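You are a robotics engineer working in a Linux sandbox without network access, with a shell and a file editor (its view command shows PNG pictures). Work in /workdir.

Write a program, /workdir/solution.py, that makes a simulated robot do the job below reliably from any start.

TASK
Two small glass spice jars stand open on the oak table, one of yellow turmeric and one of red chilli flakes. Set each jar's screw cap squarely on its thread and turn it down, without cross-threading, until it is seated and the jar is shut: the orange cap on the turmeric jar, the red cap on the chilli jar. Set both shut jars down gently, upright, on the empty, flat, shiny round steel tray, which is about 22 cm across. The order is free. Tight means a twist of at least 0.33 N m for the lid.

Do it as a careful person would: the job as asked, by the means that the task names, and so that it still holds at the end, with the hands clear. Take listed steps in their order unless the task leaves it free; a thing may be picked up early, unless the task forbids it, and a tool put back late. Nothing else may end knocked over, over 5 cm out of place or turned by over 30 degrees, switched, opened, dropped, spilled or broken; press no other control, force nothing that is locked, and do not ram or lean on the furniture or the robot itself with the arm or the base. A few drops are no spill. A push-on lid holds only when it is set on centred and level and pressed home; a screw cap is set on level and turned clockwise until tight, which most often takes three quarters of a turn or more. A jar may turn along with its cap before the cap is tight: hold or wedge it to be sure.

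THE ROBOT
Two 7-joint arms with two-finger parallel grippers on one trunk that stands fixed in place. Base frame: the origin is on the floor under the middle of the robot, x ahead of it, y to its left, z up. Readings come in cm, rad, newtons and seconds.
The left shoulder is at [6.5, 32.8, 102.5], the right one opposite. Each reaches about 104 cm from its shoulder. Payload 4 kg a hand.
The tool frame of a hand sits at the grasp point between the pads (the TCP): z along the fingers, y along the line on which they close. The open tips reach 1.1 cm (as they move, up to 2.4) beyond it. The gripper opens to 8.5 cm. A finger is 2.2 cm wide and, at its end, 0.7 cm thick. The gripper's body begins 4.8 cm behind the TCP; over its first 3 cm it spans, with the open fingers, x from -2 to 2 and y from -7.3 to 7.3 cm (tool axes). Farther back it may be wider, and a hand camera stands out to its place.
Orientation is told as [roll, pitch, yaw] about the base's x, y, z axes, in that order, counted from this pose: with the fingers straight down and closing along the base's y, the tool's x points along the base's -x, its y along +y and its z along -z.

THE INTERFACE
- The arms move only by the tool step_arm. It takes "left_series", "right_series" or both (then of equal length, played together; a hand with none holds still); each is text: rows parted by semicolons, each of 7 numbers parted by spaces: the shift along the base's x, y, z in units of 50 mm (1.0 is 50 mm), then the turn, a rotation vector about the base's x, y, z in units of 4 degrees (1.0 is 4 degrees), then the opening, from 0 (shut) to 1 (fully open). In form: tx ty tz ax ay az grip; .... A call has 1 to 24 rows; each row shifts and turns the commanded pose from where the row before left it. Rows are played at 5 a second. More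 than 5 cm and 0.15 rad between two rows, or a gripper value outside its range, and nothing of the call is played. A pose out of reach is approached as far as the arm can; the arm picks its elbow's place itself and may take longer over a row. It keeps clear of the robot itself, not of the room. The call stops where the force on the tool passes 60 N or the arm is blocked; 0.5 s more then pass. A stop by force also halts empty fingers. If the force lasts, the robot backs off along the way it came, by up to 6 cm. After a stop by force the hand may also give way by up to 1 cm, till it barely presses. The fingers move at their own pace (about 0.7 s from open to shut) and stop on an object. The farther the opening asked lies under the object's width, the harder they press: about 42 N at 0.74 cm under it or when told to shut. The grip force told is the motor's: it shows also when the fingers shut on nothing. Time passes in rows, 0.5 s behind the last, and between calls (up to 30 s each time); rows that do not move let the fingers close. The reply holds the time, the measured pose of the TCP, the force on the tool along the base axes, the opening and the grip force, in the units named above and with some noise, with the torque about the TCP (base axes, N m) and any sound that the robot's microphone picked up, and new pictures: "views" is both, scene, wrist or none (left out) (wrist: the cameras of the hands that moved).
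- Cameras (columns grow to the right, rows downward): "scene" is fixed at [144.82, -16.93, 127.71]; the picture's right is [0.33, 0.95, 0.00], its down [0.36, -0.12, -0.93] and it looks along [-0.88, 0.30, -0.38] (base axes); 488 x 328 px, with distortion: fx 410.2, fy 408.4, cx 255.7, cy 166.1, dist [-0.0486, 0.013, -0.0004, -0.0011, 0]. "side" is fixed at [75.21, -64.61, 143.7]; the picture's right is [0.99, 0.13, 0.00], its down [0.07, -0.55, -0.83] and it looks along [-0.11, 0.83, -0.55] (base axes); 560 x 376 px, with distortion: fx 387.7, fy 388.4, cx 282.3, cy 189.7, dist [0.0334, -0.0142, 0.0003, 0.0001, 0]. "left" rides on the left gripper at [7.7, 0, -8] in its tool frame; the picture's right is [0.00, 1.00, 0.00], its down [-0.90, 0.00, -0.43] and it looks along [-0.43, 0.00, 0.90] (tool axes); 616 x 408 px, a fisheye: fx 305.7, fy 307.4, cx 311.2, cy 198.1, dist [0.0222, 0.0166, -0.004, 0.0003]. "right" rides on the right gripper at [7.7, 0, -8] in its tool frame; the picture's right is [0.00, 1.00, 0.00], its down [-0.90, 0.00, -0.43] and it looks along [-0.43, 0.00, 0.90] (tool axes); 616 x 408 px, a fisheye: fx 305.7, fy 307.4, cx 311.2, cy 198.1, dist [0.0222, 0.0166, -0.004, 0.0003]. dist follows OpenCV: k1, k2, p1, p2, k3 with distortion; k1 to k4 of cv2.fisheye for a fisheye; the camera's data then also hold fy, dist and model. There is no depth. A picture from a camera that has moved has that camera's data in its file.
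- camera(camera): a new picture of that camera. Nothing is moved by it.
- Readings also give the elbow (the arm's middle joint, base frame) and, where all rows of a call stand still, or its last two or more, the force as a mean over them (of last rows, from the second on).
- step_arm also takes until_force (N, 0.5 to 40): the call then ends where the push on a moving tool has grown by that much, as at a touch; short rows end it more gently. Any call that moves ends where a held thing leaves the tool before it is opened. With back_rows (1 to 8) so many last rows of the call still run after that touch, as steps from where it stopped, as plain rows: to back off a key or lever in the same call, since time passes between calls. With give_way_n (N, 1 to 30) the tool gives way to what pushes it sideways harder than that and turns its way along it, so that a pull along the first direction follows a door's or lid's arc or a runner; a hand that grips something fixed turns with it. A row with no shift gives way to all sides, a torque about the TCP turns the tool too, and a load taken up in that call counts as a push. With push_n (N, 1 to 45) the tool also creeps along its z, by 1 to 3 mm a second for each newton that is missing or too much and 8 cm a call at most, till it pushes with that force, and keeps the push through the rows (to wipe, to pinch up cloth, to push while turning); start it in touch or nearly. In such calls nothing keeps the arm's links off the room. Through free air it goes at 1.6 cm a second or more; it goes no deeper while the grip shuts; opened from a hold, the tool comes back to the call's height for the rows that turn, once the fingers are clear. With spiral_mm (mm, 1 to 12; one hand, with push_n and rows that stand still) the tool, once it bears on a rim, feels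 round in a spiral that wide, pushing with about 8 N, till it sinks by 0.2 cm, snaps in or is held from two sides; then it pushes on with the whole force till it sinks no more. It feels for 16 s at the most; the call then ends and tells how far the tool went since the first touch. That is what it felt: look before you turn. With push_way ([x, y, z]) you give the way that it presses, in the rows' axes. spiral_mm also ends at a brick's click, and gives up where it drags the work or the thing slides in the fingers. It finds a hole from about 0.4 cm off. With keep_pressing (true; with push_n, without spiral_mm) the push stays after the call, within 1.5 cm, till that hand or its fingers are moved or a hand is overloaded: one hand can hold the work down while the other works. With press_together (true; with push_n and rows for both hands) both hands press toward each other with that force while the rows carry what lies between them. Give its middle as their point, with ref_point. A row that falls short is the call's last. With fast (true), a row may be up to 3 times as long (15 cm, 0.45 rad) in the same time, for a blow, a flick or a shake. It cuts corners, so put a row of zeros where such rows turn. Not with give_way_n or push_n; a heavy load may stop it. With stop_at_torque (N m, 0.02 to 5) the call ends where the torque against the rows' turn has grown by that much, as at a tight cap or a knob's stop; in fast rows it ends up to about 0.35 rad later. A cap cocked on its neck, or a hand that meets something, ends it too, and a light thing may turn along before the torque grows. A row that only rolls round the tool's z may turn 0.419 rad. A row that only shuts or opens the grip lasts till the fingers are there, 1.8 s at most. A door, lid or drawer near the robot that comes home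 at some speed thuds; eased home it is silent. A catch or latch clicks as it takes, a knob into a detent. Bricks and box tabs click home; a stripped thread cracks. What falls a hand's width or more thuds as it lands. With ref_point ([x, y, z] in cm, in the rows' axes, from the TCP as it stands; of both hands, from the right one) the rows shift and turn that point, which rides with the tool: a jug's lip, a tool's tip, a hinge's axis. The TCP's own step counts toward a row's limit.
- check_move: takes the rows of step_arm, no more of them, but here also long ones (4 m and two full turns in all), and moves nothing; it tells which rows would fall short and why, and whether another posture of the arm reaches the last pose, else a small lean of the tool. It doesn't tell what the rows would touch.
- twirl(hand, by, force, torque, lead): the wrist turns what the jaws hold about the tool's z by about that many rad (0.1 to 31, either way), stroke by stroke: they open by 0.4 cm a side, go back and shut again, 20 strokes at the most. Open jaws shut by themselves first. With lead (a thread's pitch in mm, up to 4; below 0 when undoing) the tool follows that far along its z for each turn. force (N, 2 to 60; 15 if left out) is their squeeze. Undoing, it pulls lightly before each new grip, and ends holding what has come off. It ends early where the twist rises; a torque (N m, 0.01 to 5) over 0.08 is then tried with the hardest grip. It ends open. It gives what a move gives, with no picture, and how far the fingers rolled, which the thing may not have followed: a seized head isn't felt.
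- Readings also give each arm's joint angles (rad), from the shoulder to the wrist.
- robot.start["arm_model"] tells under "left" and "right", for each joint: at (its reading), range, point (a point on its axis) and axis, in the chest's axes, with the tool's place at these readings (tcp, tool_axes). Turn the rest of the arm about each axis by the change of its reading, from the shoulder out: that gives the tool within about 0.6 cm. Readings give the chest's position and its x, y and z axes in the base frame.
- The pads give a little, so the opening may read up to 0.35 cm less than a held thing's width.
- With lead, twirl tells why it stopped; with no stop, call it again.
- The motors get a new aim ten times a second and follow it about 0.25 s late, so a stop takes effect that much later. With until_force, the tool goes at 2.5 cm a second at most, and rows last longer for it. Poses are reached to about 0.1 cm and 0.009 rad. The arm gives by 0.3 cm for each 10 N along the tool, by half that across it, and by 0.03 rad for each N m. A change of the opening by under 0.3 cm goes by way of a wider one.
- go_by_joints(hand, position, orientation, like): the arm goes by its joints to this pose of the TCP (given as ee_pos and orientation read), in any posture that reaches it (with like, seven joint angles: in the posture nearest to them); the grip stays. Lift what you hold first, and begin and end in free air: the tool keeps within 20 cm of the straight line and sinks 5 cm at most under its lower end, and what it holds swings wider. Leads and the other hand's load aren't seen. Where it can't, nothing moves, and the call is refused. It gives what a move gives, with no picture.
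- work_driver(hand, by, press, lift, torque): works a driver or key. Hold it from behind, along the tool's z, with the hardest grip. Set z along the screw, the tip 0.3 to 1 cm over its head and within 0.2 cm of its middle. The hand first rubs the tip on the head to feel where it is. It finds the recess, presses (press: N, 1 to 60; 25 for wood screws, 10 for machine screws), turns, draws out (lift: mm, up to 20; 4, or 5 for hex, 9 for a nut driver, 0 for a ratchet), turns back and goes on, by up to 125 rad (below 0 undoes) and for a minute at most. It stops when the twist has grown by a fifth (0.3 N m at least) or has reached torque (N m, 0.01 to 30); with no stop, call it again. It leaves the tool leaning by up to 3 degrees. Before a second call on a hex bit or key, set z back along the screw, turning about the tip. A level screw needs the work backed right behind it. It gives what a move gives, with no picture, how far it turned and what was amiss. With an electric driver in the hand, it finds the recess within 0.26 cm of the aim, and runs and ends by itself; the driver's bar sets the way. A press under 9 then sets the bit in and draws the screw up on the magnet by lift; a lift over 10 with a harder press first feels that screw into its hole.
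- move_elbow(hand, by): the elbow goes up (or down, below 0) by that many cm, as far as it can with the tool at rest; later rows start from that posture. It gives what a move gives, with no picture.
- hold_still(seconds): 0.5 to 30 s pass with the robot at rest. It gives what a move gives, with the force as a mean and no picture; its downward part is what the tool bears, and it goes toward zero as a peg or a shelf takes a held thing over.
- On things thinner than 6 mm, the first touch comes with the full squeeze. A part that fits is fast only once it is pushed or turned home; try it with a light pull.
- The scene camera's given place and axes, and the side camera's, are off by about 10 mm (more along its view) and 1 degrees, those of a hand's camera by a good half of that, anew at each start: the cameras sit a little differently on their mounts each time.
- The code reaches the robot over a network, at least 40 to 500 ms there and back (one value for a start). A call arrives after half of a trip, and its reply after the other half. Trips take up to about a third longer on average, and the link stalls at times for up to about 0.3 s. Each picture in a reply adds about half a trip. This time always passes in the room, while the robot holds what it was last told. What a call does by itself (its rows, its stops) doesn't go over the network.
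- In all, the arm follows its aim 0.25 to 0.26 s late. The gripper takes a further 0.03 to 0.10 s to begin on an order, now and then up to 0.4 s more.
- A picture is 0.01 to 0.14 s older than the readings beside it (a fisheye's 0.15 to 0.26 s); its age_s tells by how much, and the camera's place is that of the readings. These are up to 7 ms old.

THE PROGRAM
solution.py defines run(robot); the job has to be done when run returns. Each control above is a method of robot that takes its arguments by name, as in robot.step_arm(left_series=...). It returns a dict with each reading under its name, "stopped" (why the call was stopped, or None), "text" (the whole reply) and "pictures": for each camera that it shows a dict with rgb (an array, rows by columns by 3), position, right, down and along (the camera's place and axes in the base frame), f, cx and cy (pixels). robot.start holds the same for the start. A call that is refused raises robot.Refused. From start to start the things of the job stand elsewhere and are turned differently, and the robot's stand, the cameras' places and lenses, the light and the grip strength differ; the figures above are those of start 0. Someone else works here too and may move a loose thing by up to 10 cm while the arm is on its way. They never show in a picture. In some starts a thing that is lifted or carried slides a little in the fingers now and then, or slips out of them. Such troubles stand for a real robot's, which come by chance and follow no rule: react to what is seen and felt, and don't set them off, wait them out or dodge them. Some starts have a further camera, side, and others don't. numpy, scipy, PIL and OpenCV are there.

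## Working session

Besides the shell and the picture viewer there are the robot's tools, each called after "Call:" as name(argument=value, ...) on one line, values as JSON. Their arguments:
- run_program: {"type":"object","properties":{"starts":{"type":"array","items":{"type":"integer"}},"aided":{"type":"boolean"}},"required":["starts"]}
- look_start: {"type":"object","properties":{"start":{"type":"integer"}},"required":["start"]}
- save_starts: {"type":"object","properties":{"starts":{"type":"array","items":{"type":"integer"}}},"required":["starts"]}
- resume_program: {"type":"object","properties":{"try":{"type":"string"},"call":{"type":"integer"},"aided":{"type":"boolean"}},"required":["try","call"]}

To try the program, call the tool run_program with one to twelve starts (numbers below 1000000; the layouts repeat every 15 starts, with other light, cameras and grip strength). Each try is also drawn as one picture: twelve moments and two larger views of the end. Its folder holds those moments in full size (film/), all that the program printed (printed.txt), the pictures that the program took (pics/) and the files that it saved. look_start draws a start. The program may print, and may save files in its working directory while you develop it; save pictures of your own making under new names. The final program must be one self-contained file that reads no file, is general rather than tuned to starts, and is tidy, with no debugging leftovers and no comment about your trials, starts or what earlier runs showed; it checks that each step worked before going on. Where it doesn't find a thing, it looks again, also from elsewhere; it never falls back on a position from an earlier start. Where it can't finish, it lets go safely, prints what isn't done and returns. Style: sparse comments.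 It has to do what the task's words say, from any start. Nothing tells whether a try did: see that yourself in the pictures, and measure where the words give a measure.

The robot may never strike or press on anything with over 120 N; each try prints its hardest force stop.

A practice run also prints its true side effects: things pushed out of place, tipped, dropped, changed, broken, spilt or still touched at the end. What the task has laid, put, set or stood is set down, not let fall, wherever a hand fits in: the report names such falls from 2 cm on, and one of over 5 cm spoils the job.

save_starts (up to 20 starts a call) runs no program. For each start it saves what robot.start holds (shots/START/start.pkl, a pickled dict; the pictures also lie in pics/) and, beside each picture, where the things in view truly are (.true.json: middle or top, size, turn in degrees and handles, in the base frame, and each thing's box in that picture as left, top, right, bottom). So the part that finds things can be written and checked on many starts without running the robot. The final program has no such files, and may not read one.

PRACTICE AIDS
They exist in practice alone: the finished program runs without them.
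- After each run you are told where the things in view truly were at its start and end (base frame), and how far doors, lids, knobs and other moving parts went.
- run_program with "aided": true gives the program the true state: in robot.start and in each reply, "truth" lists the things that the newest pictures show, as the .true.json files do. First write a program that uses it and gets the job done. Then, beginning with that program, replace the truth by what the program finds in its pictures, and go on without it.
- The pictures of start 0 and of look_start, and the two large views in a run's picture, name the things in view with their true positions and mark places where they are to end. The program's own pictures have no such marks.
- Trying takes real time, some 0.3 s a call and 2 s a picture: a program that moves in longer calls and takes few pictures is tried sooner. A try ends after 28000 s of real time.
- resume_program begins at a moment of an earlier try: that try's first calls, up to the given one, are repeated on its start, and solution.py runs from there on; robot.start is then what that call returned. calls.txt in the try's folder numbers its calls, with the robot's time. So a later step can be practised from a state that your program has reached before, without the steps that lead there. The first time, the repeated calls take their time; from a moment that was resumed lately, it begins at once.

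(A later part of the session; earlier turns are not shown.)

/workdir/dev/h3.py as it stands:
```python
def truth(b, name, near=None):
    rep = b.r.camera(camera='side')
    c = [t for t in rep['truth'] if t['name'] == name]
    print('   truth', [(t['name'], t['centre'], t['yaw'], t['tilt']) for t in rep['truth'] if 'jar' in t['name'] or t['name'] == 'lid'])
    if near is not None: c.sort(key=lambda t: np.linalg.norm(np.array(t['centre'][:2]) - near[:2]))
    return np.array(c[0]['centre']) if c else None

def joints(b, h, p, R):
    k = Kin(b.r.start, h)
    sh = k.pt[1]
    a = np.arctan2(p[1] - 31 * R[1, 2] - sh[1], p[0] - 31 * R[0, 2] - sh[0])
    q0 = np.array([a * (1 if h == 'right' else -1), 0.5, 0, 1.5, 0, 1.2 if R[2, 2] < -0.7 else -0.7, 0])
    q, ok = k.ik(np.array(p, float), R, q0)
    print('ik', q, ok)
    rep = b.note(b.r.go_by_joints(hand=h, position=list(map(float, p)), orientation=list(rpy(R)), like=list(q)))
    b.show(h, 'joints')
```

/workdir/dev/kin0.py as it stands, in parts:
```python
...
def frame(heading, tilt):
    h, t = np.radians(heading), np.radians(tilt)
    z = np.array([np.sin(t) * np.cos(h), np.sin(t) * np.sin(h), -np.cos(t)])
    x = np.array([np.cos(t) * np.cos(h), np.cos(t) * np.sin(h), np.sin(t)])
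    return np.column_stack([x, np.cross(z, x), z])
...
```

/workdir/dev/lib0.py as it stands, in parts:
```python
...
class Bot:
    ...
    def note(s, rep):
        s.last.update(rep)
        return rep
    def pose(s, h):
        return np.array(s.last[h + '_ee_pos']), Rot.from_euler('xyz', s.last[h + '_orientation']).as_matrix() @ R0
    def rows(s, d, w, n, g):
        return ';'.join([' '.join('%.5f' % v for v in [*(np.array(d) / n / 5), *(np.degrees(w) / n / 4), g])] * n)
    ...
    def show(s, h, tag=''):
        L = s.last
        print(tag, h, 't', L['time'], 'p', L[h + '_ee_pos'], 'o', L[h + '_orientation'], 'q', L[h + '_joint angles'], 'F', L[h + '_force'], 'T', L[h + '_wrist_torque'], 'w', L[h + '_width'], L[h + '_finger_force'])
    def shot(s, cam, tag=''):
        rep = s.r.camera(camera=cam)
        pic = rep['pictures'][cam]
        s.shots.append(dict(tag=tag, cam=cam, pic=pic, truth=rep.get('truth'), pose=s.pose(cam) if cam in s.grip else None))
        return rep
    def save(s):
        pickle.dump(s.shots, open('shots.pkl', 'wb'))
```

Call:
resume_program(try="006_start4", call=28, aided=true)

```text
start 4: the program ran to its end; ended at 88 s after 53 calls; force stops 0; side effects: spice jar is still touched; spice jar/cap is still touched; picture: runs/010_start4/film.png
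truly, at the start (base frame, cm): turmeric jar middle [59.6, 34.0, 90.0], turned 11.0 degrees; chilli jar middle [76.8, 12.9, 90.0], turned -168.0 degrees; masala box lid middle [65.1, -19.0, 85.6], turned -164.0 degrees; lid middle [63.0, 20.0, 85.9], turned -90.0 degrees; lid middle [63.0, 6.0, 85.9], turned -90.0 degrees
truly, at the end (base frame, cm): turmeric jar middle [59.6, 34.0, 90.0], turned 11.0 degrees; chilli jar middle [65.0, 11.9, 90.0], turned -168.0 degrees; masala box lid middle [65.1, -19.0, 85.6], turned -164.0 degrees; lid middle [65.1, 11.8, 96.4], turned -19.0 degrees; lid middle [63.0, 20.0, 85.9], turned -90.0 degrees; long dried red chilli middle [93.9, -11.5, 85.5], turned -90.0 degrees; steel spice spoon middle [100.6, 6.1, 85.6], turned -126.0 degrees; leaf-shaped steel bowl middle [103.0, 19.7, 87.6], turned -90.0 degrees; red chilli powder cup middle [89.0, 48.3, 86.8], turned -90.0 degrees
[65.17, 12.01, 96.43] o [0.005, -0.066, -2.529] F [-0.2, 1.05, 4.33] [0.7, 0.0, 1.4] T [0.02, -0.01, 0.03] w 3.92 | R [64.54, 11.61, 90.02] [0.9, -0.7, -0.3] [-0.05, -0.02, 0.02] []
   truth [('chilli jar', [65.0, 11.9, 90.0], -168.0, 0), ('lid', [65.0, 11.9, 94.9], -30.0, 4)]
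push t 77.7 Lp [65.2, 12.02, 96.41] o [0.007, -0.063, -2.529] F [-1.4, 0.8, 4.58] [-1.8, 0.6, 6.1] T [0.06, 0.0, 0.02] w 3.92 | R [64.55, 11.62, 90.02] [1.5, 0.2, 0.2] [-0.11, 0.08, 0.0] []
   truth [('chilli jar', [65.0, 11.9, 90.0], -168.0, 0), ('lid', [65.1, 11.9, 94.8], -30.0, 4)]
cw t 78.8 Lp [65.21, 12.0, 96.41] o [0.005, -0.059, -2.726] F [-1.4, 0.8, 4.58] [-2.6, 0.7, 5.6] T [0.11, 0.0, 0.01] w 3.92 | R [64.55, 11.62, 90.02] [1.3, 0.1, -0.5] [-0.08, 0.04, -0.04] []
cw t 79.8 Lp [65.17, 12.01, 96.41] o [0.004, -0.065, -2.929] F [-1.4, 0.8, 4.58] [-1.0, -0.8, 5.1] T [0.02, -0.06, 0.03] w 3.92 | R [64.54, 11.63, 90.02] [1.5, 0.2, -0.8] [-0.14, 0.0, -0.05] []
cw t 80.9 Lp [65.21, 11.96, 96.33] o [0.002, -0.058, -3.133] F [-1.4, 0.8, 4.58] [-0.7, -1.5, 5.7] T [0.15, -0.18, 0.03] w 3.92 | R [64.54, 11.63, 90.03] [1.3, 0.3, -0.3] [-0.18, 0.1, -0.07] []
   truth [('chilli jar', [65.0, 11.9, 90.0], -168.0, 1), ('lid', [65.1, 12.0, 94.8], -65.0, 1)]
pull t 81.9 Lp [65.2, 11.98, 96.33] o [0.005, -0.059, -3.131] F [-1.4, 0.8, 4.58] [0.2, -0.4, 2.3] T [0.07, -0.25, 0.01] w 3.92 | R [64.54, 11.64, 90.03] [0.5, -0.1, 0.2] [-0.12, 0.03, -0.01] []
ccw t 82.9 Lp [65.23, 11.97, 96.35] o [0.0, -0.066, -2.936] F [-1.4, 0.8, 4.58] [-0.3, -0.2, 4.8] T [0.03, -0.02, 0.02] w 3.92 | R [64.53, 11.62, 90.03] [0.7, -0.7, 1.5] [-0.03, 0.02, 0.0] []
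ccw t 83.8 Lp [65.22, 12.01, 96.35] o [0.005, -0.065, -2.735] F [-1.4, 0.8, 4.58] [-0.9, 0.5, 3.0] T [0.02, -0.03, 0.02] w 3.92 | R [64.54, 11.62, 90.03] [0.7, 0.7, 0.3] [0.01, 0.01, 0.02] []
ccw t 84.8 Lp [65.19, 12.02, 96.35] o [0.005, -0.061, -2.531] F [-1.4, 0.8, 4.58] [-0.6, 0.5, 3.7] T [0.07, 0.02, -0.01] w 3.92 | R [64.53, 11.61, 90.03] [0.6, -0.1, -0.6] [0.03, -0.02, 0.01] []
ccw t 85.8 Lp [65.15, 12.04, 96.35] o [0.007, -0.061, -2.335] F [-1.4, 0.8, 4.58] [0.4, 1.1, 3.2] T [0.05, -0.03, -0.01] w 3.92 | R [64.53, 11.61, 90.02] [0.5, -0.6, -0.9] [0.05, -0.06, -0.03] []
up t 88.3 Lp [65.22, 11.99, 97.98] o [0.007, -0.065, -2.335] F [-1.4, 0.8, 4.58] [-0.2, 0.0, -0.2] T [0.03, 0.01, 0.03] w 3.92 | R [64.53, 11.62, 90.03] [0.1, -0.2, -0.9] [-0.04, -0.05, 0.01] []
   truth [('chilli jar', [65.0, 11.9, 90.0], -168.0, 1), ('lid', [65.1, 11.9, 96.4], -19.0, 1)]
```

```bash
cd /workdir; cut -c1-330 $(ls -d runs/* | tail -1)/printed.txt | sed -e 's/F \[[^]]*\] \[/F [/; s/| R.*\] \[\(.*\)\]$/| \1/' | grep -v STOP | head -62
```

```text
   truth [('chilli jar', [64.9, 11.9, 90.0], -168.0, 1), ('lid', [65.0, 11.9, 96.7], -30.0, 9)]
down 9 t 46.1 Lp [65.27, 12.11, 97.7] o [0.002, -0.159, -2.531] F [0.5, 0.4, 1.0] T [0.02, -0.02, 0.01] w 3.92 | 
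   truth [('chilli jar', [64.9, 11.9, 90.0], -168.0, 1), ('lid', [65.0, 11.9, 96.2], -30.0, 9)]
push t 47.3 Lp [65.28, 12.06, 97.2] o [0.0, -0.159, -2.531] F [2.0, 1.1, -0.2] T [0.01, -0.02, 0.0] w 3.92 | 
   truth [('chilli jar', [64.9, 11.9, 90.0], -168.0, 1), ('lid', [65.0, 11.9, 95.7], -30.0, 9)]
cw t 48.4 Lp [65.26, 12.03, 97.27] o [0.003, -0.154, -2.732] F [0.5, 0.8, 0.3] T [0.03, -0.01, 0.03] w 3.92 | 
cw t 49.4 Lp [65.25, 11.99, 97.25] o [0.004, -0.157, -2.932] F [3.5, 0.3, 0.0] T [0.01, -0.09, -0.04] w 3.92 | 
cw t 50.4 Lp [65.22, 12.0, 97.32] o [0.007, -0.159, -3.136] F [3.1, -0.8, 0.3] T [0.0, -0.07, 0.04] w 3.92 | 
   truth [('chilli jar', [64.8, 12.0, 90.0], -168.0, 0), ('lid', [64.9, 12.0, 95.8], -65.0, 9)]
up t 53.0 Lp [65.15, 12.05, 99.05] o [0.007, -0.162, -3.135] F [0.1, -0.1, 0.2] T [0.01, 0.02, -0.01] w 3.92 | 
   truth [('chilli jar', [65.0, 11.9, 90.0], -168.0, 0), ('lid', [64.8, 12.0, 97.5], -65.0, 9)]
   truth [('chilli jar', [65.0, 11.9, 90.0], -168.0, 0), ('lid', [64.9, 11.9, 96.6], -30.0, 6)]
down 6 t 58.9 Lp [65.16, 12.09, 96.43] o [0.003, -0.098, -2.524] F [0.4, 0.0, 0.4] T [0.07, -0.03, 0.0] w 3.92 | 
   truth [('chilli jar', [64.9, 11.9, 90.0], -168.0, 0), ('lid', [65.0, 12.0, 94.9], -30.0, 6)]
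push t 60.1 Lp [65.16, 12.07, 96.42] o [0.004, -0.094, -2.524] F [-0.2, 1.8, 5.3] T [0.13, -0.05, 0.04] w 3.92 | 
   truth [('chilli jar', [64.9, 11.9, 90.0], -168.0, 0), ('lid', [65.0, 11.9, 94.9], -30.0, 5)]
cw t 61.2 Lp [65.16, 12.07, 96.41] o [0.003, -0.093, -2.724] F [1.1, 0.1, 5.4] T [0.07, -0.08, -0.01] w 3.92 | 
cw t 62.2 Lp [65.19, 12.02, 96.44] o [0.0, -0.096, -2.925] F [1.0, -1.1, 4.7] T [0.04, -0.16, -0.02] w 3.92 | 
cw t 63.1 Lp [65.21, 11.98, 96.44] o [0.004, -0.096, -3.13] F [1.0, -0.9, 4.6] T [0.02, -0.09, -0.02] w 3.92 | 
   truth [('chilli jar', [64.9, 12.0, 90.0], -168.0, 0), ('lid', [65.0, 12.0, 94.9], -65.0, 5)]
pull t 64.2 Lp [65.2, 11.97, 96.43] o [0.004, -0.098, -3.13] F [1.6, 0.5, 2.9] T [0.02, -0.08, -0.02] w 3.92 | 
ccw t 65.3 Lp [65.17, 12.04, 96.45] o [0.005, -0.096, -2.929] F [2.1, -1.2, 2.9] T [0.0, -0.06, -0.05] w 3.92 | 
ccw t 66.3 Lp [65.2, 12.05, 96.45] o [0.0, -0.101, -2.726] F [-0.3, -0.8, 3.9] T [0.01, -0.02, -0.06] w 3.92 | 
ccw t 67.3 Lp [65.19, 12.08, 96.45] o [0.003, -0.098, -2.527] F [0.4, 1.0, 4.2] T [0.05, -0.01, 0.0] w 3.92 | 
ccw t 68.2 Lp [65.14, 12.1, 96.45] o [0.002, -0.096, -2.326] F [0.2, 1.6, 2.9] T [0.09, -0.03, 0.0] w 3.92 | 
up t 70.8 Lp [65.08, 12.06, 98.11] o [0.002, -0.1, -2.328] F [-1.4, -0.4, -0.8] T [-0.04, 0.0, -0.04] w 3.92 | 
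   truth [('chilli jar', [65.0, 11.9, 90.0], -168.0, 0), ('lid', [64.9, 11.9, 96.5], -19.0, 6)]
   truth [('chilli jar', [65.0, 11.9, 90.0], -168.0, 0), ('lid', [65.0, 11.9, 96.8], -30.0, 4)]
down 4 t 76.5 Lp [65.17, 12.01, 96.43] o [0.005, -0.066, -2.529] F [0.7, 0.0, 1.4] T [0.02, -0.01, 0.03] w 3.92 | 
   truth [('chilli jar', [65.0, 11.9, 90.0], -168.0, 0), ('lid', [65.0, 11.9, 94.9], -30.0, 4)]
push t 77.7 Lp [65.2, 12.02, 96.41] o [0.007, -0.063, -2.529] F [-1.8, 0.6, 6.1] T [0.06, 0.0, 0.02] w 3.92 | 
   truth [('chilli jar', [65.0, 11.9, 90.0], -168.0, 0), ('lid', [65.1, 11.9, 94.8], -30.0, 4)]
cw t 78.8 Lp [65.21, 12.0, 96.41] o [0.005, -0.059, -2.726] F [-2.6, 0.7, 5.6] T [0.11, 0.0, 0.01] w 3.92 | 
cw t 79.8 Lp [65.17, 12.01, 96.41] o [0.004, -0.065, -2.929] F [-1.0, -0.8, 5.1] T [0.02, -0.06, 0.03] w 3.92 | 
cw t 80.9 Lp [65.21, 11.96, 96.33] o [0.002, -0.058, -3.133] F [-0.7, -1.5, 5.7] T [0.15, -0.18, 0.03] w 3.92 | 
   truth [('chilli jar', [65.0, 11.9, 90.0], -168.0, 1), ('lid', [65.1, 12.0, 94.8], -65.0, 1)]
pull t 81.9 Lp [65.2, 11.98, 96.33] o [0.005, -0.059, -3.131] F [0.2, -0.4, 2.3] T [0.07, -0.25, 0.01] w 3.92 | 
ccw t 82.9 Lp [65.23, 11.97, 96.35] o [0.0, -0.066, -2.936] F [-0.3, -0.2, 4.8] T [0.03, -0.02, 0.02] w 3.92 | 
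ccw t 83.8 Lp [65.22, 12.01, 96.35] o [0.005, -0.065, -2.735] F [-0.9, 0.5, 3.0] T [0.02, -0.03, 0.02] w 3.92 | 
ccw t 84.8 Lp [65.19, 12.02, 96.35] o [0.005, -0.061, -2.531] F [-0.6, 0.5, 3.7] T [0.07, 0.02, -0.01] w 3.92 | 
ccw t 85.8 Lp [65.15, 12.04, 96.35] o [0.007, -0.061, -2.335] F [0.4, 1.1, 3.2] T [0.05, -0.03, -0.01] w 3.92 | 
up t 88.3 Lp [65.22, 11.99, 97.98] o [0.007, -0.065, -2.335] F [-0.2, 0.0, -0.2] T [0.03, 0.01, 0.03] w 3.92 | 
   truth [('chilli jar', [65.0, 11.9, 90.0], -168.0, 1), ('lid', [65.1, 11.9, 96.4], -19.0, 1)]
```

```bash
cd /workdir; cat > dev/e9.py <<'EOF'
def both(b, targets, views=True):
    d = {}
    for h, (p, R) in targets.items():
        p0, Ra = b.pose(h)
        d[h] = (np.array(p) - p0, Rot.from_matrix(R @ Ra.T).as_rotvec())
    n = int(max(max(np.linalg.norm(a) / 3.5, np.linalg.norm(w) / 0.13) for a, w in d.values())) + 1
    kw = {h + '_series': b.rows(a, w, n, 1.0) + ';0 0 0 0 0 0 1' * 2 for h, (a, w) in d.items()}
    rep = b.note(b.r.step_arm(**kw))
    if rep['stopped']: print('STOP', rep['stopped'])
    for h in d:
        b.show(h)
def run(robot):
    b = Bot(robot)
    for h, s in (('right', -1), ('left', 1)):
        try:
            joints(b, h, [55, 34 * s, 118], frame(0, 42))
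        except robot.Refused as e:
            print('REFUSED', h, e)
    b.shot('left'); b.shot('right')
    for x, y, z, hd, t in ((58, 17, 115, -20, 42), (60, 22, 108, -65, 20), (63, 28, 108, 50, 15)):
        both(b, {h: ([x, y * s, z], frame(hd * s, t)) for h, s in (('left', 1), ('right', -1))})
        b.shot('left'); b.shot('right')
    b.save()
EOF
cat dev/lib0.py dev/kin0.py dev/h3.py dev/e9.py > solution.py
```

```text
(no output)
```

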